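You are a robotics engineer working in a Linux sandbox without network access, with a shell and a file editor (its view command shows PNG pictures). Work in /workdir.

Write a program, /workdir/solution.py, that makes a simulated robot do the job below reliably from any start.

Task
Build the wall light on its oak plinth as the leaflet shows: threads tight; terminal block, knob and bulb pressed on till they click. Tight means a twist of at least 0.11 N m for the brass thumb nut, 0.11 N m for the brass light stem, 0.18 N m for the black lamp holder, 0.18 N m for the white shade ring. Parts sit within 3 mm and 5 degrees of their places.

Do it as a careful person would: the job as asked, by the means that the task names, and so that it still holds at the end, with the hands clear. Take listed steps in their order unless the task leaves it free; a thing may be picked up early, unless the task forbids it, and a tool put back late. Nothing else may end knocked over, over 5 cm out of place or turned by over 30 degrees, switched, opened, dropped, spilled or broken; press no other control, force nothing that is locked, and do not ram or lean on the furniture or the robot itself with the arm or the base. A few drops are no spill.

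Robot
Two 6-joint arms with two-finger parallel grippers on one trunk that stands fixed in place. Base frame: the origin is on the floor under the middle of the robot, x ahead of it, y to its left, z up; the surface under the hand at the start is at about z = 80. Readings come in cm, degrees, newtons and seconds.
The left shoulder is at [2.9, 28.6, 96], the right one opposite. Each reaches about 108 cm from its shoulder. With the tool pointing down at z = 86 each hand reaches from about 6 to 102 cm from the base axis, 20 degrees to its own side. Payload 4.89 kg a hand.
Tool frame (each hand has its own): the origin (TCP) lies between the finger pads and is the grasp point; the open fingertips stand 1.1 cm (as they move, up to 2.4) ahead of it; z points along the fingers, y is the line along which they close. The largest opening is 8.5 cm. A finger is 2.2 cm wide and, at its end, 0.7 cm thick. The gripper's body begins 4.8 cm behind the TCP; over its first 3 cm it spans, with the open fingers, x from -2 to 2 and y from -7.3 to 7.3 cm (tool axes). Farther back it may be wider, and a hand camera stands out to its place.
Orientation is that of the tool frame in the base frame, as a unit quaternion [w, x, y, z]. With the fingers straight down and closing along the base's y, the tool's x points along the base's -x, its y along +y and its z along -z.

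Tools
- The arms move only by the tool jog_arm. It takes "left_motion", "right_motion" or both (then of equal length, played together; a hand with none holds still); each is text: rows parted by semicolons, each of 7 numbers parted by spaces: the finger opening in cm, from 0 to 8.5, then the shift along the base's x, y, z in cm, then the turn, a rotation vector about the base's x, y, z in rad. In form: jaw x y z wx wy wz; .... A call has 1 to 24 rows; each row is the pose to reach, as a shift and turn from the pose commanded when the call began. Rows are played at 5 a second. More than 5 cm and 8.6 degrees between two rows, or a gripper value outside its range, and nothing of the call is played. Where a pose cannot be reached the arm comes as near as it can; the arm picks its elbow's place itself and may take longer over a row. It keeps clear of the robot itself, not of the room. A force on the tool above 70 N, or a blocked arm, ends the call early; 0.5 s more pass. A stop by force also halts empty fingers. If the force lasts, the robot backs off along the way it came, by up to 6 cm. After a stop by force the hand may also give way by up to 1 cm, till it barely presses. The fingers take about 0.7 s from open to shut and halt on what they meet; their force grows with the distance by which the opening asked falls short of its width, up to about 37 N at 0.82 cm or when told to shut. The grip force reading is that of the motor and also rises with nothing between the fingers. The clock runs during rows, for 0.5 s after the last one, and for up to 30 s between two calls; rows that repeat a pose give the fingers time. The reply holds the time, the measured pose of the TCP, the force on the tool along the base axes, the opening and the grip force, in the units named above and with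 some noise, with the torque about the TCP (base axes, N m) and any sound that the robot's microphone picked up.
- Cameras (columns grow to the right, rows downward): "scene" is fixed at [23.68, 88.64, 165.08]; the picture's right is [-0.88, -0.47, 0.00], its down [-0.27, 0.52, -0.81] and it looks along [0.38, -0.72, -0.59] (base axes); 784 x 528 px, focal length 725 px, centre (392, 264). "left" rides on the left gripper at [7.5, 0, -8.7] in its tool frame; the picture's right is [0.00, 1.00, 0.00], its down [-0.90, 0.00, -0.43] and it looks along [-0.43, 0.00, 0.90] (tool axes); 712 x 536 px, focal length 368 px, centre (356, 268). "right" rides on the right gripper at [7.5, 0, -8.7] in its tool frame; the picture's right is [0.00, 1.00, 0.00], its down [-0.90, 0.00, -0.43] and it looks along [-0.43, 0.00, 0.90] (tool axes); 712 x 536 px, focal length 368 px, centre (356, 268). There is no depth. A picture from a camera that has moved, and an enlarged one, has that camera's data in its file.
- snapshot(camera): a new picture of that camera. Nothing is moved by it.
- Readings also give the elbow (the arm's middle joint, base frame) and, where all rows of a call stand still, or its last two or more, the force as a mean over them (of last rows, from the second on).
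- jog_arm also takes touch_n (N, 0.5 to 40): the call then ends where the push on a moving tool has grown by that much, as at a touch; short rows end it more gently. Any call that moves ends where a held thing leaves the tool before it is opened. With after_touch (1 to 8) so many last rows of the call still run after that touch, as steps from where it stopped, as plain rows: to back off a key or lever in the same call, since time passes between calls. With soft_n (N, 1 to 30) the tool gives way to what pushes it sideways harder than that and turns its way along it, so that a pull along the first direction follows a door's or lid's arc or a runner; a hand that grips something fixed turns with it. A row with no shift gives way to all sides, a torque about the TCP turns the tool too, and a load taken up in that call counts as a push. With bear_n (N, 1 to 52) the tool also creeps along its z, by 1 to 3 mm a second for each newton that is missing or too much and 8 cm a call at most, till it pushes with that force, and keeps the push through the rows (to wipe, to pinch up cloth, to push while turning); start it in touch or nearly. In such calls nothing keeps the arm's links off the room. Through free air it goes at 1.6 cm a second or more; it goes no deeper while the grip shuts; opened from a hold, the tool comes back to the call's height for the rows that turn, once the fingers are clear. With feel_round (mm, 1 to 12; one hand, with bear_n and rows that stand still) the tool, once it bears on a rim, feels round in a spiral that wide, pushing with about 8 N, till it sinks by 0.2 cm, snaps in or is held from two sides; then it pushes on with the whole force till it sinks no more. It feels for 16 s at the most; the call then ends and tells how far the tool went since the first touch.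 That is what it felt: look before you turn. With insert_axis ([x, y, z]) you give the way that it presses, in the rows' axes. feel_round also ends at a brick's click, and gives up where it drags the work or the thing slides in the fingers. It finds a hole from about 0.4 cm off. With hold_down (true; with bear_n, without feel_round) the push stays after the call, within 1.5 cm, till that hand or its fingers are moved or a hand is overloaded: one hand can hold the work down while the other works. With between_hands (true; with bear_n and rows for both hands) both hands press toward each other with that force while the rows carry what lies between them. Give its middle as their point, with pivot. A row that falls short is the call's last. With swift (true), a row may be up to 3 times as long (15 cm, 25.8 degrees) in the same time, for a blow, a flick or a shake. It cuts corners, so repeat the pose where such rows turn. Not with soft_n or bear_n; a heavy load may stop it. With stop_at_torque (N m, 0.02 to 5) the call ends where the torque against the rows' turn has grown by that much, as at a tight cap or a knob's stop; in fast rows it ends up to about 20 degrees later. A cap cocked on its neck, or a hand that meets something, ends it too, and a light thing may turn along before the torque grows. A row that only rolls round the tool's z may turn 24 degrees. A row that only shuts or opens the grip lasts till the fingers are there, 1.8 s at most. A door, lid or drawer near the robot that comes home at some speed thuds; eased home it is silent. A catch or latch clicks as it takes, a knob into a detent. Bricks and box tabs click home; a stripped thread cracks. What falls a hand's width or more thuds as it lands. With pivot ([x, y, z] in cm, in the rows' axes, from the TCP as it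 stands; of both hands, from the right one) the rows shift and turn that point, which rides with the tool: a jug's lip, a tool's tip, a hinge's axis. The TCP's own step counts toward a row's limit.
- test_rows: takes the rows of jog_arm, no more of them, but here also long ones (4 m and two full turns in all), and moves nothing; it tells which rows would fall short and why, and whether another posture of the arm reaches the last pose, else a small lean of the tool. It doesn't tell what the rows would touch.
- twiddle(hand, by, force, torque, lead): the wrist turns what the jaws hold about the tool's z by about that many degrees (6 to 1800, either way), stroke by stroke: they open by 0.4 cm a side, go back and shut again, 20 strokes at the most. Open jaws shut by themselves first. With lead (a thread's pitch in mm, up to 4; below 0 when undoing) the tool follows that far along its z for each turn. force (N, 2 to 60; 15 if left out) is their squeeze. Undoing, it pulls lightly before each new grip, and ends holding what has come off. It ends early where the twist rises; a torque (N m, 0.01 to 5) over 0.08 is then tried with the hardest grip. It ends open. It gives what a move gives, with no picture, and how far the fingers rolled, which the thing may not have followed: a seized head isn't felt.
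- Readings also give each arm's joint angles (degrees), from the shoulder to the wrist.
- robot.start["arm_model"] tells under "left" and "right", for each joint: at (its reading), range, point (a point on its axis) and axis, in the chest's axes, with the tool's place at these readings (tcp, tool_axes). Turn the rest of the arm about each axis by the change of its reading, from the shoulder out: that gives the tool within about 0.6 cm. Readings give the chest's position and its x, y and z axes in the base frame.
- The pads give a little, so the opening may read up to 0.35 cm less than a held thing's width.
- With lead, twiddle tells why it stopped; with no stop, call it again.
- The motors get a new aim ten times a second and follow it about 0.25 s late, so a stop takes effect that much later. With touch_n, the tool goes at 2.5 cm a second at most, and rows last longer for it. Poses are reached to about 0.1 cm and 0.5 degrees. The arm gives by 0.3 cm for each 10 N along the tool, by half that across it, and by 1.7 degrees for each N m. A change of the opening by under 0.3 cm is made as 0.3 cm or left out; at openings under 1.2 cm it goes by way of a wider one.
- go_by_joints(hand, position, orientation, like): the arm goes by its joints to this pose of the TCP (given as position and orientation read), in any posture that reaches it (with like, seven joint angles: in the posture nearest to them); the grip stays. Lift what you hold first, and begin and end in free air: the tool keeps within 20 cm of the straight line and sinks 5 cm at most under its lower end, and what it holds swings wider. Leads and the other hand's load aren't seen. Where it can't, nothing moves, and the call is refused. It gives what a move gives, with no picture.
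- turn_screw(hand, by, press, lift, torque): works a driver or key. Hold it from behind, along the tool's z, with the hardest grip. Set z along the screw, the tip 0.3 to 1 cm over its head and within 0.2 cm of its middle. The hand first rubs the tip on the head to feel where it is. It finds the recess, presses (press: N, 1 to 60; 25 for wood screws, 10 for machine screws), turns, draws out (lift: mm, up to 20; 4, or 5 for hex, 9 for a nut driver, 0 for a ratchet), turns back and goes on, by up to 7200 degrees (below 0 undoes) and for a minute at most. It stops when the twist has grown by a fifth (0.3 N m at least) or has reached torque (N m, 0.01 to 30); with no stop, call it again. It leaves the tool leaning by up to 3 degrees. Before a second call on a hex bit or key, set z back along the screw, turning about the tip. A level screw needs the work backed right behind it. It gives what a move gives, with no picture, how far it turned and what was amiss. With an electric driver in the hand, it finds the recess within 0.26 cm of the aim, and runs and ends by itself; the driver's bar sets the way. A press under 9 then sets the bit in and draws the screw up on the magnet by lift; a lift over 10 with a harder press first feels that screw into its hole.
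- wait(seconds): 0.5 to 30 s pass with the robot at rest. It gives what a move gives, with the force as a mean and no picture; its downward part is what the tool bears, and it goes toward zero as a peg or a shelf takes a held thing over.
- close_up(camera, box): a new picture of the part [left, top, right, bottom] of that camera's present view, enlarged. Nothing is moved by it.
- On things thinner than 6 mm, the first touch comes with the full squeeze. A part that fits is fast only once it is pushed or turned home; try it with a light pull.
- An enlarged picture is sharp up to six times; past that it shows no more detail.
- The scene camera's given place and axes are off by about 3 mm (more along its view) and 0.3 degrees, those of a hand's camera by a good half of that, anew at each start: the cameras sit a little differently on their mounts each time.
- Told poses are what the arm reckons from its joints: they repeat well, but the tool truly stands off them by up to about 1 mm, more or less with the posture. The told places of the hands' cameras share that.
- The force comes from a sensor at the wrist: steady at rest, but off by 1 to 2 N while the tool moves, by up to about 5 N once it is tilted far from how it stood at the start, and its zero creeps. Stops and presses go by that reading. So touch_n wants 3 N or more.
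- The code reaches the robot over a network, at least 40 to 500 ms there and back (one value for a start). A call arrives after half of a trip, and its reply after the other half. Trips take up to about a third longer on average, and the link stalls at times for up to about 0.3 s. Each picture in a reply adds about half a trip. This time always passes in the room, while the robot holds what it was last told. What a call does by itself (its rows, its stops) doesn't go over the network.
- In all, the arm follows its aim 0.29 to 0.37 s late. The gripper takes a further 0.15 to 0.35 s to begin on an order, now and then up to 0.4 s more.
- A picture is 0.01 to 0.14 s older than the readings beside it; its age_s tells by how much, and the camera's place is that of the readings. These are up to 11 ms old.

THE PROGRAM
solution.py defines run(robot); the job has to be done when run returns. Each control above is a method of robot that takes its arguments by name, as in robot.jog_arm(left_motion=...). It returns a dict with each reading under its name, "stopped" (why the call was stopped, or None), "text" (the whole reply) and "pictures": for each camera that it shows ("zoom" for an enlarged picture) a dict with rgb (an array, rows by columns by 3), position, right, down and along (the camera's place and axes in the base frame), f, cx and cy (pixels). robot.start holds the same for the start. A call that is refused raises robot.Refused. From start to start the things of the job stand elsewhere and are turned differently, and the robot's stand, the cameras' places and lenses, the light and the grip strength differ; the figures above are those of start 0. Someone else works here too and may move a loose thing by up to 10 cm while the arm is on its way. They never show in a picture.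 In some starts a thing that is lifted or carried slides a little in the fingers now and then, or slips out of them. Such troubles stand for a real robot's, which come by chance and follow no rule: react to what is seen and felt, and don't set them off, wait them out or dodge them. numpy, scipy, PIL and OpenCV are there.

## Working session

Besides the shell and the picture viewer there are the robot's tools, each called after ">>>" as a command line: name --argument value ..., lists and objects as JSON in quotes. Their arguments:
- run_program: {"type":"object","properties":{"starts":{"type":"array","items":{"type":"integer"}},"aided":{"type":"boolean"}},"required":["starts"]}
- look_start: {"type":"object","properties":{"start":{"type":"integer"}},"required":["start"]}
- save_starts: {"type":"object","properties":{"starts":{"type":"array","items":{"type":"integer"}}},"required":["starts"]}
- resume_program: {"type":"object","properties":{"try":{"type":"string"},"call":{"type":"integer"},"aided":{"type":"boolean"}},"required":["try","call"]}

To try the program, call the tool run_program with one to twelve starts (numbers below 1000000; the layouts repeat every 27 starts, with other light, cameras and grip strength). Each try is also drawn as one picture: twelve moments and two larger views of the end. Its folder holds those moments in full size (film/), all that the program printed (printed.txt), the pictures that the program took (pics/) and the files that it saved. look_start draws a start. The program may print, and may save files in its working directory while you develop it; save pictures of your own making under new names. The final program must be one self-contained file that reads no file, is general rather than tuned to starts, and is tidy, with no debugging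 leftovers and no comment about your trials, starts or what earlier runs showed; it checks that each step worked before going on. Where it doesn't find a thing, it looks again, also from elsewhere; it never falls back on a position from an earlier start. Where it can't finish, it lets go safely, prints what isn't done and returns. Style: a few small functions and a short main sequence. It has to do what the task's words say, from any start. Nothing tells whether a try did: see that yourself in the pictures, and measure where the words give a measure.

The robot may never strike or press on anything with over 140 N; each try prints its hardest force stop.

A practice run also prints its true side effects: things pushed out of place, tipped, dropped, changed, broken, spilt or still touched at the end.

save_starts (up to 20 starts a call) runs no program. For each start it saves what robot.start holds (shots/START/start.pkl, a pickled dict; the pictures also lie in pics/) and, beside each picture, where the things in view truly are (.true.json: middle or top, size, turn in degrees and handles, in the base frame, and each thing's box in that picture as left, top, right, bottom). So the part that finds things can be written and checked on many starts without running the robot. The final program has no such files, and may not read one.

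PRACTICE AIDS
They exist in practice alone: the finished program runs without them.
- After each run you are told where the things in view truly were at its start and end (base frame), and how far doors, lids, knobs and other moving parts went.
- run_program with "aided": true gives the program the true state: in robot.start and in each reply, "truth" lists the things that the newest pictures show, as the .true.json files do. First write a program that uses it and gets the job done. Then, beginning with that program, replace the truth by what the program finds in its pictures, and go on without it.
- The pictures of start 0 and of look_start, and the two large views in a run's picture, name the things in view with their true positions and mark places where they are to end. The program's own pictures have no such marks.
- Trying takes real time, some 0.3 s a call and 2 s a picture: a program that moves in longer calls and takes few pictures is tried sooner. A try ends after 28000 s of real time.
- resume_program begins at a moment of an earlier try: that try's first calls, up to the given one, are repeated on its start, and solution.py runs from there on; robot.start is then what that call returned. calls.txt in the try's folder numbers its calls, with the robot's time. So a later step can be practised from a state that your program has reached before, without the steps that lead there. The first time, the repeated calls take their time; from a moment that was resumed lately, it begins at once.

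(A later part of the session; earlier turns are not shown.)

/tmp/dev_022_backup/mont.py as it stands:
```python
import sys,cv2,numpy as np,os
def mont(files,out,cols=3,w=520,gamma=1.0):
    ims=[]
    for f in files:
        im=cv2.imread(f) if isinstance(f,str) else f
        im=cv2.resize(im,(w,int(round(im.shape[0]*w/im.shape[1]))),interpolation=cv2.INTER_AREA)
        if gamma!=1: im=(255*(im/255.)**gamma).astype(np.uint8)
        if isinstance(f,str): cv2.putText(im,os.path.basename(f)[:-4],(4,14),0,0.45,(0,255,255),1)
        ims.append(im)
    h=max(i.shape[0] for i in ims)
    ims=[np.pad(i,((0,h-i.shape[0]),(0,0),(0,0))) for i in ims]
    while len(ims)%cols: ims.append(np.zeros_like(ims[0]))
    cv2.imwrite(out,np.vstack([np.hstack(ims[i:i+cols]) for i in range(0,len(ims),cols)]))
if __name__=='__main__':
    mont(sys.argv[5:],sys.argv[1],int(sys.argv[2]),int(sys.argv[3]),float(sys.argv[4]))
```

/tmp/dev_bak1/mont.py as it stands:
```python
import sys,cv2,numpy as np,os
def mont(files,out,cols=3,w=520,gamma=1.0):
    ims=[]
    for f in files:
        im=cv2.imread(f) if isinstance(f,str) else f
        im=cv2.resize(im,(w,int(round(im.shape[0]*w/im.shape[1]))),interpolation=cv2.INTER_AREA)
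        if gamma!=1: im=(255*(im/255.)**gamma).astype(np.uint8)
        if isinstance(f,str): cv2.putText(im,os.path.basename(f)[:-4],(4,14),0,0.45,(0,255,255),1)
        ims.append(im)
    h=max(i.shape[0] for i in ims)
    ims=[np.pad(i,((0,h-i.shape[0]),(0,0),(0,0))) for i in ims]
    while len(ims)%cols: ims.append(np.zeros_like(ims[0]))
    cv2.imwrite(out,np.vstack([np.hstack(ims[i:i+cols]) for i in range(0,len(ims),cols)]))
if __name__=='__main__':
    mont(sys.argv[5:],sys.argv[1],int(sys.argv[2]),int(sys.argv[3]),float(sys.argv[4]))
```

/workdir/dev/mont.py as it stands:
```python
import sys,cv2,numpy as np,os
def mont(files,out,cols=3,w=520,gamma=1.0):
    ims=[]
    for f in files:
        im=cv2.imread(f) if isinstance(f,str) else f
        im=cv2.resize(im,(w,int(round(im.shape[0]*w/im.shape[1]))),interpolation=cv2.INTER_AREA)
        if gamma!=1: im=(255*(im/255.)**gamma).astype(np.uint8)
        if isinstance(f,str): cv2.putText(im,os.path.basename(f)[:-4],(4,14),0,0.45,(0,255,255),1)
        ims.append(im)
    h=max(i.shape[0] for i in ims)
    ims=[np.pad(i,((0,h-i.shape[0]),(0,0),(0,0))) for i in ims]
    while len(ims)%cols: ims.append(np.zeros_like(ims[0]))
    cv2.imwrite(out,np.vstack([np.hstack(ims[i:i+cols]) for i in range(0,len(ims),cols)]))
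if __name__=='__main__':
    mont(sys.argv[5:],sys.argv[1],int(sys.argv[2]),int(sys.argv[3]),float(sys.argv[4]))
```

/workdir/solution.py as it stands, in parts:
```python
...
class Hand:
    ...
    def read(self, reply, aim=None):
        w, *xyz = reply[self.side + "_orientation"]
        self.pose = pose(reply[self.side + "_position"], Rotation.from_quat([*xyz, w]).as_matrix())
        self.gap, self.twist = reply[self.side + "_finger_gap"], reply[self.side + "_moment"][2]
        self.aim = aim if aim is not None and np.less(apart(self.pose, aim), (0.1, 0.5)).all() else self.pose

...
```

>>> run_program --starts '[365,378,379,407,369,356,358,359,361,362,363,392]' --aided false

```text
start 365: the program ran to its end; ended at 1522 s after 800 calls; force stops 0; side effects: none; picture: runs/037_start365/film.png
truly, at the start (base frame, cm): brass cover rose middle [91.5, 13.5, 83.4], turned -90.0 degrees; brass gallery cup middle [75.4, 15.2, 81.5], turned -153.0 degrees; green enamel shade middle [90.5, -26.5, 82.4], turned -90.0 degrees; lever terminal block middle [77.9, 7.9, 81.6], turned -117.0 degrees; brass thumb nut middle [93.5, 22.8, 81.7], turned -7.0 degrees; brass thumb nut middle [76.9, 25.3, 81.7], turned -15.0 degrees; black dimmer knob middle [70.6, -7.3, 81.3], turned -143.0 degrees; brass light stem middle [87.8, 27.0, 81.5], turned 27.0 degrees; black lamp holder middle [68.4, -1.4, 81.9], turned -85.0 degrees; white shade ring middle [68.5, -39.8, 80.6], turned 0.0 degrees; opal globe bulb middle [76.5, -25.2, 84.1], turned -90.0 degrees; drill driver chuck middle [93.7, 36.0, 100.7], turned to -0.0 degrees (shut 0.0, open 360.0)
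truly, at the end (base frame, cm): brass cover rose middle [86.2, -2.7, 85.6], turned -91.0 degrees; brass gallery cup middle [86.1, -2.7, 93.3], turned -175.0 degrees; green enamel shade middle [86.2, -2.7, 96.8], turned -37.0 degrees; lever terminal block middle [86.1, -2.6, 84.0], turned -90.0 degrees; brass thumb nut middle [86.0, -6.2, 86.5], turned -6.0 degrees; brass thumb nut middle [86.1, 1.0, 86.5], turned -97.0 degrees; black dimmer knob middle [86.0, -11.3, 84.3], turned 170.0 degrees; brass light stem middle [86.2, -2.7, 90.5], turned 122.0 degrees; black lamp holder middle [86.2, -2.7, 95.0], turned -93.0 degrees; white shade ring middle [86.2, -2.7, 96.1], turned 13.0 degrees; opal globe bulb middle [86.2, -2.7, 99.3], turned -75.0 degrees
truly, parts that move: drill driver chuck turns from 0 (shut) to 360 (open) degrees: -0 at the start, -0 to -0 on the way, -0 at the end; drill driver battery release button slides from 0 (shut) to 4 (open) mm: -0 at the start, -0 to -0 on the way, -0 at the end; drill driver trigger slides from 0 (shut) to 8 (open) mm: -0 at the start, -0 to -0 on the way, -0 at the end; arbor press ram slides from 0 (shut) to 40 (open) mm: -0 at the start, -0 to -0 on the way, -0 at the end; glue gun switch turns from -8 (shut) to 8 (open) degrees: -8 at the start, -8 to -8 on the way, -8 at the end; arbor press lever turns from 0 (shut) to 100 (open) degrees: -0 at the start, -0 to -0 on the way, -0 at the end; smoke detector test button slides from 0 (shut) to 4 (open) mm: -0 at the start, -0 to -0 on the way, -0 at the end; glue gun trigger slides from 0 (shut) to 12 (open) mm: -0 at the start, -0 to -0 on the way, -0 at the end
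The wall light is built.

start 378: the program ran to its end; ended at 1164 s after 654 calls; force stops 0; side effects: none; picture: runs/037_start378/film.png
truly, at the start (base frame, cm): brass cover rose middle [89.1, 5.8, 83.4], turned -90.0 degrees; brass gallery cup middle [76.5, 5.0, 81.5], turned -90.0 degrees; green enamel shade middle [87.9, -33.5, 82.4], turned 2.0 degrees; lever terminal block middle [70.2, 7.7, 81.6], turned 101.0 degrees; brass thumb nut middle [87.8, 16.7, 81.7], turned 113.0 degrees; brass thumb nut middle [64.7, 21.3, 80.8], turned -21.0 degrees; black dimmer knob middle [67.4, -11.6, 81.7], turned -90.0 degrees; brass light stem middle [83.2, 23.5, 80.9], turned 99.0 degrees; black lamp holder middle [54.2, -14.0, 82.2], turned -99.0 degrees; white shade ring middle [73.1, -44.0, 80.6], turned 178.0 degrees; opal globe bulb middle [57.3, -29.2, 81.9], turned 32.0 degrees; oak moulding middle [72.0, -54.0, 84.0], turned -90.0 degrees; green block battery middle [79.0, -48.0, 80.8], turned -90.0 degrees; smoke detector test button middle [84.8, -53.0, 83.4], slid to -0.0 (shut 0.0, open 0.4); glue gun switch middle [80.0, -72.0, 94.9], turned to -8.0 degrees (shut -8.0, open 8.0); glue gun trigger middle [79.1, -70.5, 88.5], slid to -0.0 (shut 0.0, open 1.2)
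truly, at the end (base frame, cm): brass cover rose middle [81.2, -7.6, 85.6], turned -90.0 degrees; brass gallery cup middle [81.1, -7.7, 93.3], turned -108.0 degrees; green enamel shade middle [81.2, -7.6, 96.8], turned 10.0 degrees; lever terminal block middle [81.1, -7.5, 84.0], turned 90.0 degrees; brass thumb nut middle [81.1, -3.9, 86.5], turned 34.0 degrees; brass thumb nut middle [81.1, -11.1, 86.5], turned -125.0 degrees; black dimmer knob middle [81.1, -16.2, 84.3], turned -60.0 degrees; brass light stem middle [81.2, -7.6, 90.5], turned -147.0 degrees; black lamp holder middle [81.2, -7.6, 95.0], turned -138.0 degrees; white shade ring middle [81.2, -7.6, 96.1], turned -174.0 degrees; opal globe bulb middle [81.2, -7.6, 99.3], turned 105.0 degrees
truly, parts that move: smoke detector test button slides from 0 (shut) to 4 (open) mm: -0 at the start, -0 to -0 on the way, -0 at the end; glue gun switch turns from -8 (shut) to 8 (open) degrees: -8 at the start, -8 to -8 on the way, -8 at the end; glue gun trigger slides from 0 (shut) to 12 (open) mm: -0 at the start, -0 to -0 on the way, -0 at the end; drill driver chuck turns from 0 (shut) to 360 (open) degrees: -0 at the start, -0 to -0 on the way, -0 at the end; drill driver trigger slides from 0 (shut) to 8 (open) mm: -0 at the start, -0 to -0 on the way, -0 at the end; drill driver battery release button slides from 0 (shut) to 4 (open) mm: -0 at the start, -0 to -0 on the way, -0 at the end; drill driver direction switch slides from 0 (shut) to 8 (open) mm: 0 at the start, 0 to 0 on the way, 0 at the end; arbor press lever turns from 0 (shut) to 100 (open) degrees: -0 at the start, -0 to -0 on the way, -0 at the end
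block: it does not go on its place
rose: the fingers did not find it
The wall light is built.

start 379: the program ran to its end; ended at 1003 s after 525 calls; force stops 0; side effects: none; picture: runs/037_start379/film.png
truly, at the start (base frame, cm): brass cover rose middle [86.5, 13.5, 83.4], turned -90.0 degrees; brass gallery cup middle [76.3, 15.0, 81.5], turned 18.0 degrees; green enamel shade middle [84.8, -25.7, 82.4], turned 77.0 degrees; lever terminal block middle [69.9, 16.9, 81.6], turned 66.0 degrees; brass thumb nut middle [83.5, 24.3, 81.7], turned 66.0 degrees; brass thumb nut middle [62.8, 27.0, 80.8], turned 47.0 degrees; black dimmer knob middle [64.8, -4.4, 80.8], turned 84.0 degrees; brass light stem middle [62.1, -0.1, 80.9], turned 14.0 degrees; black lamp holder middle [59.9, -11.2, 82.2], turned -144.0 degrees; white shade ring middle [68.2, -38.6, 80.6], turned -19.0 degrees; opal globe bulb middle [71.5, -25.2, 84.1], turned -90.0 degrees; oak moulding middle [72.0, -49.0, 84.0], turned -90.0 degrees; green block battery middle [79.0, -43.0, 80.8], turned -90.0 degrees; smoke detector test button middle [84.8, -48.0, 83.4], slid to -0.0 (shut 0.0, open 0.4); grey block battery middle [89.0, -48.0, 83.9], turned -90.0 degrees; smoke detector middle [87.0, -48.0, 81.5], turned -90.0 degrees
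truly, at the end (base frame, cm): brass cover rose middle [81.0, -2.5, 85.6], turned -90.0 degrees; brass gallery cup middle [80.9, -2.5, 93.3], turned -2.0 degrees; green enamel shade middle [80.9, -2.5, 96.8], turned 95.0 degrees; lever terminal block middle [80.9, -2.4, 84.0], turned 90.0 degrees; brass thumb nut middle [80.9, 1.2, 86.5], turned -14.0 degrees; brass thumb nut middle [80.9, -6.0, 86.5], turned -38.0 degrees; black dimmer knob middle [80.9, -11.1, 84.3], turned 39.0 degrees; brass light stem middle [81.0, -2.5, 90.5], turned 29.0 degrees; black lamp holder middle [81.0, -2.5, 95.0], turned -179.0 degrees; white shade ring middle [81.0, -2.5, 96.1], turned -16.0 degrees; opal globe bulb middle [81.0, -2.5, 99.3], turned -75.0 degrees
truly, parts that move: smoke detector test button slides from 0 (shut) to 4 (open) mm: -0 at the start, -0 to -0 on the way, -0 at the end; drill driver chuck turns from 0 (shut) to 360 (open) degrees: -0 at the start, -0 to -0 on the way, -0 at the end; drill driver trigger slides from 0 (shut) to 8 (open) mm: -0 at the start, -0 to -0 on the way, -0 at the end; drill driver direction switch slides from 0 (shut) to 8 (open) mm: 0 at the start, 0 to 0 on the way, 0 at the end; arbor press lever turns from 0 (shut) to 100 (open) degrees: -0 at the start, -0 to -0 on the way, -0 at the end; arbor press ram slides from 0 (shut) to 40 (open) mm: -0 at the start, -0 to -0 on the way, -0 at the end; glue gun switch turns from -8 (shut) to 8 (open) degrees: -8 at the start, -8 to -8 on the way, -8 at the end; glue gun trigger slides from 0 (shut) to 12 (open) mm: -0 at the start, -0 to -0 on the way, -0 at the end
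The wall light is built.

start 407: the program ran to its end; ended at 993 s after 576 calls; force stops 0; side effects: none; picture: runs/037_start407/film.png
truly, at the start (base frame, cm): brass cover rose middle [89.6, 21.2, 83.4], turned 84.0 degrees; brass gallery cup middle [78.0, 34.2, 80.6], turned -127.0 degrees; green enamel shade middle [88.8, -21.7, 82.4], turned 100.0 degrees; lever terminal block middle [66.5, 5.2, 81.4], turned 6.0 degrees; brass thumb nut middle [69.9, 9.9, 81.7], turned 97.0 degrees; brass thumb nut middle [66.1, 26.6, 80.8], turned 7.0 degrees; black dimmer knob middle [59.4, -6.6, 80.8], turned 70.0 degrees; brass light stem middle [90.9, 40.4, 80.9], turned -117.0 degrees; black lamp holder middle [70.2, -10.6, 83.1], turned 31.0 degrees; white shade ring middle [67.3, -25.8, 81.5], turned -66.0 degrees; opal globe bulb middle [60.4, -21.2, 81.9], turned -127.0 degrees; drill driver chuck middle [88.7, 41.0, 100.7], turned to -0.0 degrees (shut 0.0, open 360.0); oak moulding middle [72.0, -44.0, 84.0], turned -90.0 degrees; green block battery middle [79.0, -38.0, 80.8], turned -90.0 degrees; oak light plinth middle [81.0, 0.0, 83.9], turned -90.0 degrees; wall light kit board middle [81.0, 0.0, 81.0], turned -90.0 degrees
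truly, at the end (base frame, cm): brass cover rose middle [81.2, 2.4, 85.6], turned 90.0 degrees; brass gallery cup middle [81.2, 2.4, 93.3], turned -157.0 degrees; green enamel shade middle [81.2, 2.5, 96.8], turned 135.0 degrees; lever terminal block middle [81.1, 2.5, 84.0], turned 90.0 degrees; brass thumb nut middle [81.1, 6.1, 86.5], turned 14.0 degrees; brass thumb nut middle [81.1, -1.1, 86.5], turned -78.0 degrees; black dimmer knob middle [81.1, -6.2, 84.3], turned 100.0 degrees; brass light stem middle [81.2, 2.4, 90.5], turned -150.0 degrees; black lamp holder middle [81.2, 2.4, 95.0], turned 9.0 degrees; white shade ring middle [81.2, 2.4, 96.1], turned -80.0 degrees; opal globe bulb middle [81.2, 2.4, 99.3], turned -39.0 degrees
truly, parts that move: drill driver chuck turns from 0 (shut) to 360 (open) degrees: -0 at the start, -2.3 to -0 on the way, -2.3 at the end; drill driver trigger slides from 0 (shut) to 8 (open) mm: -0 at the start, -0 to -0 on the way, -0 at the end; drill driver direction switch slides from 0 (shut) to 8 (open) mm: 0 at the start, 0 to 0 on the way, 0 at the end; arbor press lever turns from 0 (shut) to 100 (open) degrees: -0 at the start, -0 to -0 on the way, -0 at the end; glue gun switch turns from -8 (shut) to 8 (open) degrees: -8 at the start, -8 to -8 on the way, -8 at the end; arbor press ram slides from 0 (shut) to 40 (open) mm: -0 at the start, -0 to -0 on the way, -0 at the end; smoke detector test button slides from 0 (shut) to 4 (open) mm: -0 at the start, -0 to -0 on the way, -0 at the end; fluted dowel slides from 0 (shut) to 25 (open) mm: 0 at the start, 0 to 0 on the way, 0 at the end
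The wall light is built.

start 369: the program ran to its end; ended at 1300 s after 674 calls; force stops 0; side effects: none; picture: runs/037_start369/film.png
truly, at the start (base frame, cm): brass cover rose middle [83.5, 17.9, 83.4], turned 177.0 degrees; brass gallery cup middle [83.8, 30.6, 81.5], turned -125.0 degrees; green enamel shade middle [89.1, -23.3, 82.4], turned -69.0 degrees; lever terminal block middle [74.5, 11.8, 81.6], turned -121.0 degrees; brass thumb nut middle [78.5, 34.0, 80.8], turned -95.0 degrees; brass thumb nut middle [61.7, 24.9, 80.8], turned 47.0 degrees; black dimmer knob middle [76.2, -12.9, 81.7], turned 143.0 degrees; brass light stem middle [92.2, 30.3, 81.8], turned -125.0 degrees; black lamp holder middle [73.3, 3.3, 83.1], turned 12.0 degrees; white shade ring middle [76.5, -26.5, 81.5], turned -90.0 degrees; opal globe bulb middle [62.4, -20.7, 81.9], turned -73.0 degrees; drill driver chuck middle [93.7, 41.0, 100.7], turned to -0.0 degrees (shut 0.0, open 360.0); oak moulding middle [77.0, -44.0, 84.0], turned -90.0 degrees; green block battery middle [84.0, -38.0, 80.8], turned -90.0 degrees
truly, at the end (base frame, cm): brass cover rose middle [86.2, 2.4, 85.6], turned 89.0 degrees; brass gallery cup middle [86.1, 2.3, 93.3], turned -141.0 degrees; green enamel shade middle [86.2, 2.3, 96.8], turned -2.0 degrees; lever terminal block middle [86.1, 2.5, 84.0], turned -90.0 degrees; brass thumb nut middle [86.1, 6.1, 86.5], turned -179.0 degrees; brass thumb nut middle [86.0, -1.1, 86.5], turned -33.0 degrees; black dimmer knob middle [86.0, -6.2, 84.3], turned -158.0 degrees; brass light stem middle [86.2, 2.4, 90.5], turned 74.0 degrees; black lamp holder middle [86.2, 2.4, 95.0], turned -10.0 degrees; white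 shade ring middle [86.2, 2.4, 96.1], turned -76.0 degrees; opal globe bulb middle [86.2, 2.4, 99.3], turned -105.0 degrees
truly, parts that move: drill driver chuck turns from 0 (shut) to 360 (open) degrees: -0 at the start, -0 to -0 on the way, -0 at the end; drill driver direction switch slides from 0 (shut) to 8 (open) mm: 0 at the start, 0 to 0 on the way, 0 at the end; drill driver battery release button slides from 0 (shut) to 4 (open) mm: -0 at the start, -0 to -0 on the way, -0 at the end; glue gun switch turns from -8 (shut) to 8 (open) degrees: -8 at the start, -8 to -8 on the way, -8 at the end; arbor press lever turns from 0 (shut) to 100 (open) degrees: -0 at the start, -0 to -0 on the way, -0 at the end; arbor press ram slides from 0 (shut) to 40 (open) mm: -0 at the start, -0 to -0 on the way, -0 at the end; glue gun trigger slides from 0 (shut) to 12 (open) mm: -0 at the start, -0 to -0 on the way, -0 at the end; smoke detector test button slides from 0 (shut) to 4 (open) mm: -0 at the start, -0 to -0 on the way, -0 at the end
The wall light is built.

start 356: the program ran to its end; ended at 1075 s after 545 calls; force stops 0; side effects: none; picture: runs/037_start356/film.png
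truly, at the start (base frame, cm): brass cover rose middle [86.5, 23.5, 83.4], turned -90.0 degrees; brass gallery cup middle [67.4, 13.0, 81.5], turned 123.0 degrees; green enamel shade middle [88.6, -18.0, 82.4], turned -4.0 degrees; lever terminal block middle [86.3, 32.2, 81.6], turned -53.0 degrees; brass thumb nut middle [73.2, 29.4, 81.7], turned 98.0 degrees; brass thumb nut middle [68.1, 29.0, 81.7], turned -114.0 degrees; black dimmer knob middle [60.8, 0.0, 80.8], turned 173.0 degrees; brass light stem middle [78.7, 38.5, 81.1], turned 5.0 degrees; black lamp holder middle [68.2, -8.5, 83.1], turned -26.0 degrees; white shade ring middle [70.7, -26.4, 81.4], turned -155.0 degrees; opal globe bulb middle [58.3, -17.7, 81.9], turned -179.0 degrees; drill driver chuck middle [88.7, 46.0, 100.7], turned to -0.0 degrees (shut 0.0, open 360.0); oak moulding middle [72.0, -39.0, 84.0], turned -90.0 degrees; green block battery middle [79.0, -33.0, 80.8], turned -90.0 degrees; oak light plinth middle [81.0, 5.0, 83.9], turned -90.0 degrees; wall light kit board middle [81.0, 5.0, 81.0], turned -90.0 degrees
truly, at the end (base frame, cm): brass cover rose middle [81.1, 7.3, 85.6], turned -91.0 degrees; brass gallery cup middle [81.1, 7.3, 93.3], turned 120.0 degrees; green enamel shade middle [81.1, 7.3, 96.8], turned 61.0 degrees; lever terminal block middle [81.0, 7.4, 84.0], turned -91.0 degrees; brass thumb nut middle [81.0, 11.0, 86.5], turned 16.0 degrees; brass thumb nut middle [81.0, 3.8, 86.5], turned 163.0 degrees; black dimmer knob middle [80.9, -1.3, 84.3], turned -157.0 degrees; brass light stem middle [81.1, 7.3, 90.5], turned 74.0 degrees; black lamp holder middle [81.1, 7.3, 95.0], turned -47.0 degrees; white shade ring middle [81.1, 7.3, 96.1],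 turned -135.0 degrees; opal globe bulb middle [81.1, 7.3, 99.3], turned -150.0 degrees
truly, parts that move: drill driver chuck turns from 0 (shut) to 360 (open) degrees: -0 at the start, -0 to -0 on the way, -0 at the end; drill driver trigger slides from 0 (shut) to 8 (open) mm: -0 at the start, -0 to -0 on the way, -0 at the end; drill driver direction switch slides from 0 (shut) to 8 (open) mm: 0 at the start, 0 to 0 on the way, 0 at the end; arbor press lever turns from 0 (shut) to 100 (open) degrees: -0 at the start, -0 to -0 on the way, -0 at the end; arbor press ram slides from 0 (shut) to 40 (open) mm: -0 at the start, -0 to -0 on the way, -0 at the end; glue gun switch turns from -8 (shut) to 8 (open) degrees: -8 at the start, -8 to -8 on the way, -8 at the end; smoke detector test button slides from 0 (shut) to 4 (open) mm: -0 at the start, -0 to -0 on the way, -0 at the end; fluted dowel slides from 0 (shut) to 25 (open) mm: 0 at the start, 0 to 0 on the way, 0 at the end
The wall light is built.

start 358: the program ran to its end; ended at 927 s after 526 calls; force stops 0; side effects: none; picture: runs/037_start358/film.png
truly, at the start (base frame, cm): brass cover rose middle [83.0, 6.9, 83.4], turned -100.0 degrees; brass gallery cup middle [71.5, 5.0, 81.5], turned -90.0 degrees; green enamel shade middle [80.5, -31.5, 82.4], turned -90.0 degrees; lever terminal block middle [65.1, -0.9, 81.6], turned 138.0 degrees; brass thumb nut middle [60.7, 13.1, 80.8], turned -112.0 degrees; brass thumb nut middle [65.3, 15.1, 81.7], turned -37.0 degrees; black dimmer knob middle [57.3, -16.2, 80.8], turned 117.0 degrees; brass light stem middle [68.0, 9.9, 81.8], turned 136.0 degrees; black lamp holder middle [63.3, -7.8, 83.1], turned 141.0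 degrees; white shade ring middle [58.2, -35.5, 80.6], turned 149.0 degrees; opal globe bulb middle [66.5, -30.2, 84.1], turned -90.0 degrees; drill driver chuck middle [83.7, 31.0, 100.7], turned to -0.0 degrees (shut 0.0, open 360.0); oak light plinth middle [76.0, -10.0, 83.9], turned -90.0 degrees; wall light kit board middle [76.0, -10.0, 81.0], turned -90.0 degrees; drill driver trigger middle [93.2, 31.0, 95.9], slid to -0.0 (shut 0.0, open 0.8)
truly, at the end (base frame, cm): brass cover rose middle [76.0, -7.5, 85.6], turned -91.0 degrees; brass gallery cup middle [76.0, -7.6, 93.3], turned -92.0 degrees; green enamel shade middle [76.0, -7.4, 96.8], turned -91.0 degrees; lever terminal block middle [75.9, -7.4, 84.0], turned 90.0 degrees; brass thumb nut middle [75.9, -11.0, 86.5], turned 167.0 degrees; brass thumb nut middle [75.9, -3.8, 86.5], turned -89.0 degrees; black dimmer knob middle [75.9, -16.1, 84.3], turned 173.0 degrees; brass light stem middle [76.0, -7.5, 90.5], turned -106.0 degrees; black lamp holder middle [76.0, -7.5, 95.0], turned 106.0 degrees; white shade ring middle [76.0, -7.5, 96.1], turned 146.0 degrees; opal globe bulb middle [76.0, -7.5, 99.3], turned -76.0 degrees; oak moulding middle [67.0, -54.0, 84.0], turned -90.0 degrees
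truly, parts that move: drill driver chuck turns from 0 (shut) to 360 (open) degrees: -0 at the start, -0 to -0 on the way, -0 at the end; drill driver trigger slides from 0 (shut) to 8 (open) mm: -0 at the start, -0 to -0 on the way, -0 at the end; drill driver direction switch slides from 0 (shut) to 8 (open) mm: 0 at the start, 0 to 0 on the way, 0 at the end; drill driver battery release button slides from 0 (shut) to 4 (open) mm: -0 at the start, -0 to -0 on the way, -0 at the end; arbor press ram slides from 0 (shut) to 40 (open) mm: -0 at the start, -0 to -0 on the way, -0 at the end; fluted dowel slides from 0 (shut) to 25 (open) mm: 0 at the start, 0 to 0 on the way, 0 at the end; arbor press lever turns from 0 (shut) to 100 (open) degrees: -0 at the start, -0 to -0 on the way, -0 at the end; smoke detector test button slides from 0 (shut) to 4 (open) mm: -0 at the start, -0 to -0 on the way, -0 at the end
The wall light is built.

start 359: the program ran to its end; ended at 1059 s after 612 calls; force stops 0; side effects: none; picture: runs/037_start359/film.png
truly, at the start (base frame, cm): brass cover rose middle [91.8, 9.8, 83.4], turned 127.0 degrees; brass gallery cup middle [79.6, 22.6, 81.2], turned -179.0 degrees; green enamel shade middle [90.5, -31.5, 82.4], turned -90.0 degrees; lever terminal block middle [73.2, -2.5, 81.6], turned 172.0 degrees; brass thumb nut middle [84.2, 20.7, 81.7], turned -159.0 degrees; brass thumb nut middle [66.2, 15.4, 80.8], turned 148.0 degrees; black dimmer knob middle [68.1, -20.7, 80.8], turned 102.0 degrees; brass light stem middle [79.1, 2.5, 81.8], turned -173.0 degrees; black lamp holder middle [76.5, -24.0, 83.1], turned -90.0 degrees; white shade ring middle [71.6, -40.6, 81.2], turned -108.0 degrees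; opal globe bulb middle [69.5, -32.2, 82.1], turned 26.0 degrees; drill driver chuck middle [93.7, 31.0, 100.7], turned to -0.0 degrees (shut 0.0, open 360.0); oak moulding middle [77.0, -54.0, 84.0], turned -90.0 degrees; oak light plinth middle [86.0, -10.0, 83.9], turned -90.0 degrees
truly, at the end (base frame, cm): brass cover rose middle [86.1, -7.7, 85.6], turned 90.0 degrees; brass gallery cup middle [86.1, -7.7, 93.3], turned 136.0 degrees; green enamel shade middle [86.1, -7.7, 96.8], turned -49.0 degrees; lever terminal block middle [86.0, -7.6, 84.0], turned 90.0 degrees; brass thumb nut middle [86.0, -4.0, 86.5], turned -179.0 degrees; brass thumb nut middle [86.0, -11.2, 86.5], turned 155.0 degrees; black dimmer knob middle [86.0, -16.3, 84.3], turned 165.0 degrees; brass light stem middle [86.1, -7.7, 90.5], turned 90.0 degrees; black lamp holder middle [86.1, -7.7, 95.0], turned -95.0 degrees; white shade ring middle [86.1, -7.7, 96.1], turned -92.0 degrees; opal globe bulb middle [86.1, -7.7, 99.3], turned 135.0 degrees
truly, parts that move: drill driver chuck turns from 0 (shut) to 360 (open) degrees: -0 at the start, -0 to -0 on the way, -0 at the end; drill driver trigger slides from 0 (shut) to 8 (open) mm: -0 at the start, -0 to -0 on the way, -0 at the end; drill driver direction switch slides from 0 (shut) to 8 (open) mm: 0 at the start, 0 to 0 on the way, 0 at the end; drill driver battery release button slides from 0 (shut) to 4 (open) mm: -0 at the start, -0 to -0 on the way, -0 at the end; arbor press ram slides from 0 (shut) to 40 (open) mm: -0 at the start, -0 to -0 on the way, -0 at the end; arbor press lever turns from 0 (shut) to 100 (open) degrees: -0 at the start, -0 to -0 on the way, -0 at the end; smoke detector test button slides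 from 0 (shut) to 4 (open) mm: -0 at the start, -0 to -0 on the way, -0 at the end; glue gun switch turns from -8 (shut) to 8 (open) degrees: -8 at the start, -8 to -8 on the way, -8 at the end
The wall light is built.

start 361: the program ran to its end; ended at 915 s after 539 calls; force stops 0; side effects: none; picture: runs/037_start361/film.png
truly, at the start (base frame, cm): brass cover rose middle [88.1, 18.6, 83.4], turned -107.0 degrees; brass gallery cup middle [66.6, 23.2, 81.4], turned -109.0 degrees; green enamel shade middle [86.2, -22.4, 82.4], turned -18.0 degrees; lever terminal block middle [70.9, 9.7, 81.6], turned -76.0 degrees; brass thumb nut middle [90.3, 33.7, 80.8], turned 149.0 degrees; brass thumb nut middle [66.4, 32.0, 80.8], turned 65.0 degrees; black dimmer knob middle [70.2, -12.8, 81.7], turned -8.0 degrees; brass light stem middle [76.4, 19.7, 81.8], turned 98.0 degrees; black lamp holder middle [68.5, 3.2, 83.1], turned -158.0 degrees; white shade ring middle [55.4, -31.1, 80.6], turned 153.0 degrees; opal globe bulb middle [63.8, -21.0, 81.9], turned -17.0 degrees; oak moulding middle [72.0, -44.0, 84.0], turned -90.0 degrees; drill driver chuck middle [88.7, 41.0, 100.7], turned to -0.0 degrees (shut 0.0, open 360.0); green block battery middle [79.0, -38.0, 80.8], turned -90.0 degrees; smoke detector test button middle [84.8, -43.0, 83.4], slid to -0.0 (shut 0.0, open 0.4); glue gun switch middle [80.0, -62.0, 94.9], turned to -8.0 degrees (shut -8.0, open 8.0)
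truly, at the end (base frame, cm): brass cover rose middle [81.2, 2.4, 85.6], turned -91.0 degrees; brass gallery cup middle [81.1, 2.4, 93.3], turned -130.0 degrees; green enamel shade middle [81.1, 2.5, 96.8], turned 9.0 degrees; lever terminal block middle [81.1, 2.5, 84.0], turned -90.0 degrees; brass thumb nut middle [81.1, 6.1, 86.5], turned 97.0 degrees; brass thumb nut middle [81.0, -1.1, 86.5], turned 10.0 degrees; black dimmer knob middle [81.0, -6.2, 84.3], turned 21.0 degrees; brass light stem middle [81.2, 2.4, 90.5], turned -76.0 degrees; black lamp holder middle [81.2, 2.4, 95.0], turned 163.0 degrees; white shade ring middle [81.2, 2.4, 96.1], turned 152.0 degrees; opal globe bulb middle [81.2, 2.4, 99.3], turned -106.0 degrees
truly, parts that move: drill driver chuck turns from 0 (shut) to 360 (open) degrees: -0 at the start, -0 to -0 on the way, -0 at the end; smoke detector test button slides from 0 (shut) to 4 (open) mm: -0 at the start, -0 to -0 on the way, -0 at the end; glue gun switch turns from -8 (shut) to 8 (open) degrees: -8 at the start, -8 to -8 on the way, -8 at the end; drill driver battery release button slides from 0 (shut) to 4 (open) mm: -0 at the start, -0 to -0 on the way, -0 at the end; drill driver direction switch slides from 0 (shut) to 8 (open) mm: 0 at the start, 0 to 0 on the way, 0 at the end; laser level switch turns from -8 (shut) to 8 (open) degrees: -8 at the start, -8 to -8 on the way, -8 at the end; drill driver trigger slides from 0 (shut) to 8 (open) mm: -0 at the start, -0 to -0 on the way, -0 at the end; arbor press lever turns from 0 (shut) to 100 (open) degrees: -0 at the start, -0 to -0 on the way, -0 at the end
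The wall light is built.

start 362: the program ran to its end; ended at 1093 s after 608 calls; force stops 0; side effects: none; picture: runs/037_start362/film.png
truly, at the start (base frame, cm): brass cover rose middle [86.5, 28.5, 83.4], turned -90.0 degrees; brass gallery cup middle [74.8, 37.7, 81.5], turned -148.0 degrees; green enamel shade middle [85.5, -11.5, 82.4], turned -90.0 degrees; lever terminal block middle [88.3, 40.7, 81.6], turned -121.0 degrees; brass thumb nut middle [68.8, 23.3, 81.7], turned 63.0 degrees; brass thumb nut middle [59.2, 39.4, 80.8], turned 101.0 degrees; black dimmer knob middle [70.2, 11.1, 81.7], turned -52.0 degrees; brass light stem middle [71.3, 19.1, 81.8], turned 144.0 degrees; black lamp holder middle [69.8, -2.1, 83.1], turned 149.0 degrees; white shade ring middle [63.6, -19.7, 80.6], turned -95.0 degrees; opal globe bulb middle [61.6, -11.3, 81.9], turned -135.0 degrees; drill driver chuck middle [88.7, 51.0, 100.7], turned to -0.0 degrees (shut 0.0, open 360.0); oak moulding middle [72.0, -34.0, 84.0], turned -90.0 degrees; green block battery middle [79.0, -28.0, 80.8], turned -90.0 degrees; oak light plinth middle [81.0, 10.0, 83.9], turned -90.0 degrees
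truly, at the end (base frame, cm): brass cover rose middle [81.0, 12.4, 85.6], turned -91.0 degrees; brass gallery cup middle [81.0, 12.4, 93.3], turned -164.0 degrees; green enamel shade middle [81.0, 12.4, 96.8], turned -44.0 degrees; lever terminal block middle [81.0, 12.5, 84.0], turned -89.0 degrees; brass thumb nut middle [81.0, 16.1, 86.5], turned -22.0 degrees; brass thumb nut middle [81.0, 8.9, 86.5], turned 19.0 degrees; black dimmer knob middle [81.0, 3.8, 84.3], turned -112.0 degrees; brass light stem middle [81.0, 12.4, 90.5], turned 121.0 degrees; black lamp holder middle [81.0, 12.4, 95.0], turned 133.0 degrees; white shade ring middle [81.0, 12.4, 96.1], turned -105.0 degrees; opal globe bulb middle [81.0, 12.4, 99.3], turned -135.0 degrees
truly, parts that move: drill driver chuck turns from 0 (shut) to 360 (open) degrees: -0 at the start, -0 to -0 on the way, -0 at the end; drill driver trigger slides from 0 (shut) to 8 (open) mm: -0 at the start, -0 to -0 on the way, -0 at the end; drill driver direction switch slides from 0 (shut) to 8 (open) mm: 0 at the start, 0 to 0 on the way, 0 at the end; drill driver battery release button slides from 0 (shut) to 4 (open) mm: -0 at the start, -0 to -0 on the way, -0 at the end; glue gun switch turns from -8 (shut) to 8 (open) degrees: -8 at the start, -8 to -8 on the way, -8 at the end; arbor press lever turns from 0 (shut) to 100 (open) degrees: -0 at the start, -0 to -0 on the way, -0 at the end; glue gun trigger slides from 0 (shut) to 12 (open) mm: -0 at the start, -0 to -0 on the way, -0 at the end; arbor press ram slides from 0 (shut) to 40 (open) mm: -0 at the start, -0 to -0 on the way, -0 at the end
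rose: the fingers did not find it
The wall light is built.

start 363: the program ran to its end; ended at 1198 s after 635 calls; force stops 0; side effects: none; picture: runs/037_start363/film.png
truly, at the start (base frame, cm): brass cover rose middle [87.7, 6.9, 83.4], turned -179.0 degrees; brass gallery cup middle [73.8, 6.5, 81.5], turned -5.0 degrees; green enamel shade middle [85.5, -31.5, 82.4], turned -90.0 degrees; lever terminal block middle [65.2, 8.8, 80.9], turned -95.0 degrees; brass thumb nut middle [85.7, 16.6, 81.7], turned 99.0 degrees; brass thumb nut middle [69.0, 23.4, 80.8], turned 153.0 degrees; black dimmer knob middle [69.2, -5.8, 81.7], turned 67.0 degrees; brass light stem middle [74.5, 11.0, 81.8], turned 37.0 degrees; black lamp holder middle [67.8, -14.2, 83.1], turned -72.0 degrees; white shade ring middle [71.4, -41.9, 81.2], turned 91.0 degrees; opal globe bulb middle [61.1, -33.8, 81.9], turned 126.0 degrees; oak moulding middle [72.0, -54.0, 84.0], turned -90.0 degrees; green block battery middle [79.0, -48.0, 80.8], turned -90.0 degrees; smoke detector test button middle [84.8, -53.0, 83.4], slid to -0.0 (shut 0.0, open 0.4); grey block battery middle [89.0, -53.0, 83.9], turned -90.0 degrees; smoke detector middle [87.0, -53.0, 81.5], turned -90.0 degrees
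truly, at the end (base frame, cm): brass cover rose middle [81.1, -7.6, 85.6], turned 90.0 degrees; brass gallery cup middle [81.1, -7.6, 93.3], turned -21.0 degrees; green enamel shade middle [81.1, -7.5, 96.8], turned -79.0 degrees; lever terminal block middle [81.0, -7.5, 84.0], turned 90.0 degrees; brass thumb nut middle [81.0, -3.9, 86.5], turned 17.0 degrees; brass thumb nut middle [81.0, -11.1, 86.5], turned 113.0 degrees; black dimmer knob middle [81.0, -16.2, 84.3], turned 7.0 degrees; brass light stem middle [81.1, -7.6, 90.5], turned 59.0 degrees; black lamp holder middle [81.1, -7.6, 95.0], turned -96.0 degrees; white shade ring middle [81.1, -7.6, 96.1], turned 107.0 degrees; opal globe bulb middle [81.1, -7.6, 99.3], turned 180.0 degrees
truly, parts that move: smoke detector test button slides from 0 (shut) to 4 (open) mm: -0 at the start, -0 to -0 on the way, -0 at the end; drill driver chuck turns from 0 (shut) to 360 (open) degrees: -0 at the start, -0 to -0 on the way, -0 at the end; drill driver trigger slides from 0 (shut) to 8 (open) mm: -0 at the start, -0 to -0 on the way, -0 at the end; drill driver direction switch slides from 0 (shut) to 8 (open) mm: 0 at the start, 0 to 0 on the way, 0 at the end; drill driver battery release button slides from 0 (shut) to 4 (open) mm: -0 at the start, -0 to -0 on the way, -0 at the end; laser level switch turns from -8 (shut) to 8 (open) degrees: -8 at the start, -8 to -8 on the way, -8 at the end; arbor press lever turns from 0 (shut) to 100 (open) degrees: -0 at the start, -0 to -0 on the way, -0 at the end; arbor press ram slides from 0 (shut) to 40 (open) mm: -0 at the start, -0 to -0 on the way, -0 at the end
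The wall light is built.

start 392: the program ran to its end; ended at 1775 s after 835 calls; force stops 0; side effects: none; picture: runs/037_start392/film.png
truly, at the start (base frame, cm): brass cover rose middle [91.5, 13.5, 83.4], turned -90.0 degrees; brass gallery cup middle [75.4, 15.2, 81.5], turned -153.0 degrees; green enamel shade middle [90.5, -26.5, 82.4], turned -90.0 degrees; lever terminal block middle [77.9, 7.9, 81.6], turned -117.0 degrees; brass thumb nut middle [93.5, 22.8, 81.7], turned -7.0 degrees; brass thumb nut middle [76.9, 25.3, 81.7], turned -15.0 degrees; black dimmer knob middle [70.6, -7.3, 81.3], turned -143.0 degrees; brass light stem middle [87.8, 27.0, 81.5], turned 27.0 degrees; black lamp holder middle [68.4, -1.4, 81.9], turned -85.0 degrees; white shade ring middle [68.5, -39.8, 80.6], turned 0.0 degrees; opal globe bulb middle [76.5, -25.2, 84.1], turned -90.0 degrees; oak moulding middle [77.0, -49.0, 84.0], turned -90.0 degrees; drill driver chuck middle [93.7, 36.0, 100.7], turned to -0.0 degrees (shut 0.0, open 360.0); green block battery middle [84.0, -43.0, 80.8], turned -90.0 degrees; smoke detector test button middle [89.8, -48.0, 83.4], slid to -0.0 (shut 0.0, open 0.4)
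truly, at the end (base frame, cm): brass cover rose middle [86.2, -2.5, 85.6], turned -90.0 degrees; brass gallery cup middle [86.1, -2.5, 93.3], turned -169.0 degrees; green enamel shade middle [86.2, -2.5, 96.8], turned -32.0 degrees; brass thumb nut middle [86.1, 1.1, 86.5], turned -95.0 degrees; brass thumb nut middle [86.1, -6.1, 86.5], turned -8.0 degrees; brass light stem middle [86.2, -2.5, 90.5], turned 122.0 degrees; black lamp holder middle [86.2, -2.5, 95.0], turned -93.0 degrees; white shade ring middle [86.2, -2.5, 96.1], turned 15.0 degrees; opal globe bulb middle [86.2, -2.5, 99.3], turned -78.0 degrees
truly, parts that move: drill driver chuck turns from 0 (shut) to 360 (open) degrees: -0 at the start, -0 to -0 on the way, -0 at the end; smoke detector test button slides from 0 (shut) to 4 (open) mm: -0 at the start, -0 to -0 on the way, -0 at the end; drill driver battery release button slides from 0 (shut) to 4 (open) mm: -0 at the start, -0 to -0 on the way, -0 at the end; drill driver trigger slides from 0 (shut) to 8 (open) mm: -0 at the start, -0 to -0 on the way, -0 at the end; arbor press lever turns from 0 (shut) to 100 (open) degrees: -0 at the start, -0 to -0 on the way, -0 at the end; arbor press ram slides from 0 (shut) to 40 (open) mm: -0 at the start, -0 to -0 on the way, -0 at the end; glue gun switch turns from -8 (shut) to 8 (open) degrees: -8 at the start, -8 to -8 on the way, -8 at the end; glue gun trigger slides from 0 (shut) to 12 (open) mm: -0 at the start, -0 to -0 on the way, -0 at the end
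rose: it slipped out of the fingers
The wall light is built.
```

```bash
cd /workdir; md5sum solution.py dev/old/clean_v037.py runs/037_start392/solution.py; grep -nE "truth|open\(|pickle|base64|imwrite|time\.sleep|STATE" solution.py; grep -n "print(" solution.py; python3 -c "import ast;ast.parse(open('solution.py').read());print('parses')"; ls runs/037_start392/pics/*.png | xargs -n1 basename | sed -n '20,200p' | tr '\n' ' '
```

```text
7cc097f17227272996decd90894c3cec  solution.py
7cc097f17227272996decd90894c3cec  dev/old/clean_v037.py
7cc097f17227272996decd90894c3cec  runs/037_start392/solution.py
1381:            print(f"{label}: {mishap}")
1393:    print("The wall light is built." if done else "Not done: " + ", ".join(label for label in STEPS if label not in bench.built))
parses
060_right.png 063_right.png 068_zoom.png 071_zoom.png 082_zoom.png 085_zoom.png 096_zoom.png 103_zoom.png 107_zoom.png 121_zoom.png 124_zoom.png 128_left.png 131_left.png 135_left.png 138_left.png 141_left.png 144_left.png 148_left.png 151_left.png 157_right.png 160_right.png 164_right.png 167_right.png 170_right.png 173_right.png 177_right.png 180_right.png 184_zoom.png 187_zoom.png 196_zoom.png 199_zoom.png 206_zoom.png 212_zoom.png 215_zoom.png 224_zoom.png 227_zoom.png 352_zoom.png 355_zoom.png 358_zoom.png 366_zoom.png 376_zoom.png 379_zoom.png 387_zoom.png 391_zoom.png 449_zoom.png 452_zoom.png 455_zoom.png 458_zoom.png 461_zoom.png 465_zoom.png 468_zoom.png 476_zoom.png 479_zoom.png 487_zoom.png 493_zoom.png 496_zoom.png 505_zoom.png 513_zoom.png 516_zoom.png 524_zoom.png 527_zoom.png 601_zoom.png 604_left.png 607_left.png 610_left.png 613_left.png 616_left.png 619_left.png 622_left.png 625_left.png 630_right.png 633_right.png 636_right.png 639_right.png 642_right.png 646_right.png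 649_right.png 652_right.png 657_zoom.png 660_zoom.png 668_zoom.png 671_zoom.png 677_zoom.png 683_zoom.png 686_zoom.png 694_zoom.png 701_zoom.png 704_zoom.png 712_zoom.png 715_zoom.png 782_zoom.png 785_zoom.png 788_zoom.png 796_zoom.png 799_zoom.png 805_zoom.png 808_zoom.png 811_zoom.png 820_zoom.png 823_zoom.png 872_zoom.png 875_zoom.png 878_zoom.png 887_zoom.png 890_zoom.png 897_zoom.png 
```

View /workdir/runs/037_start392/film.png

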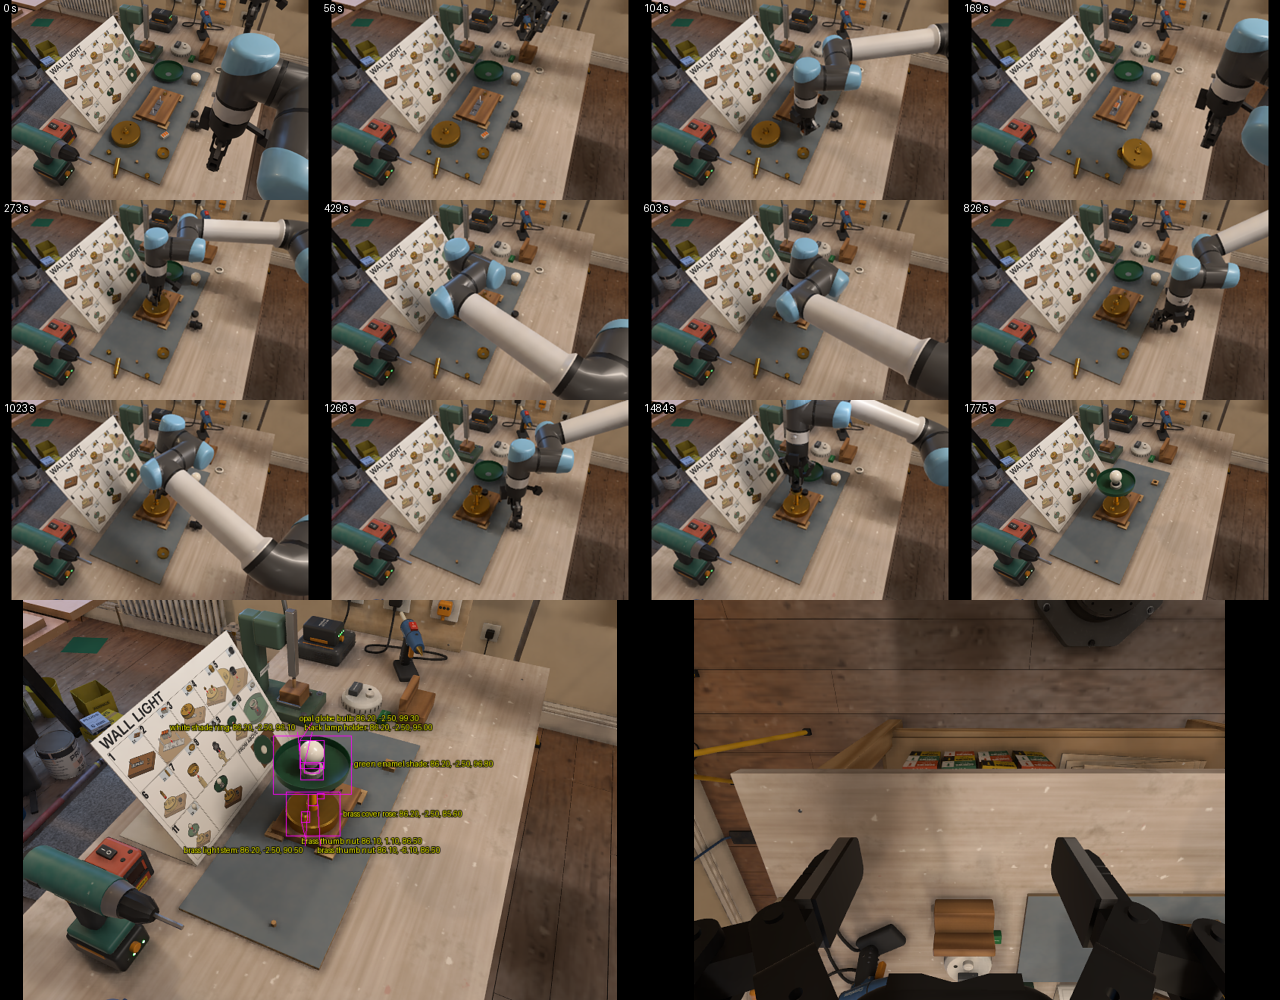

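```bash
cd /workdir/runs/037_start392/pics; python3 /workdir/dev/mont.py /tmp/m392.png 3 420 0.8 096_zoom.png 184_zoom.png 196_zoom.png 487_zoom.png 524_zoom.png 668_zoom.png
```

```text
(no output)
```

View /tmp/m392.png

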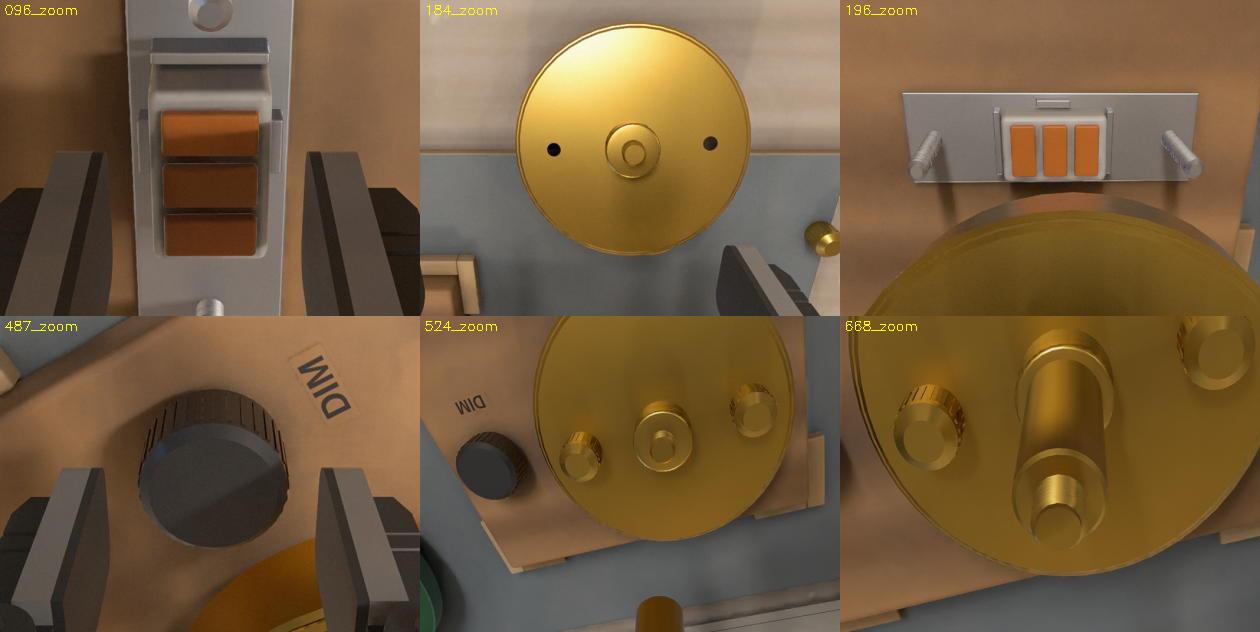

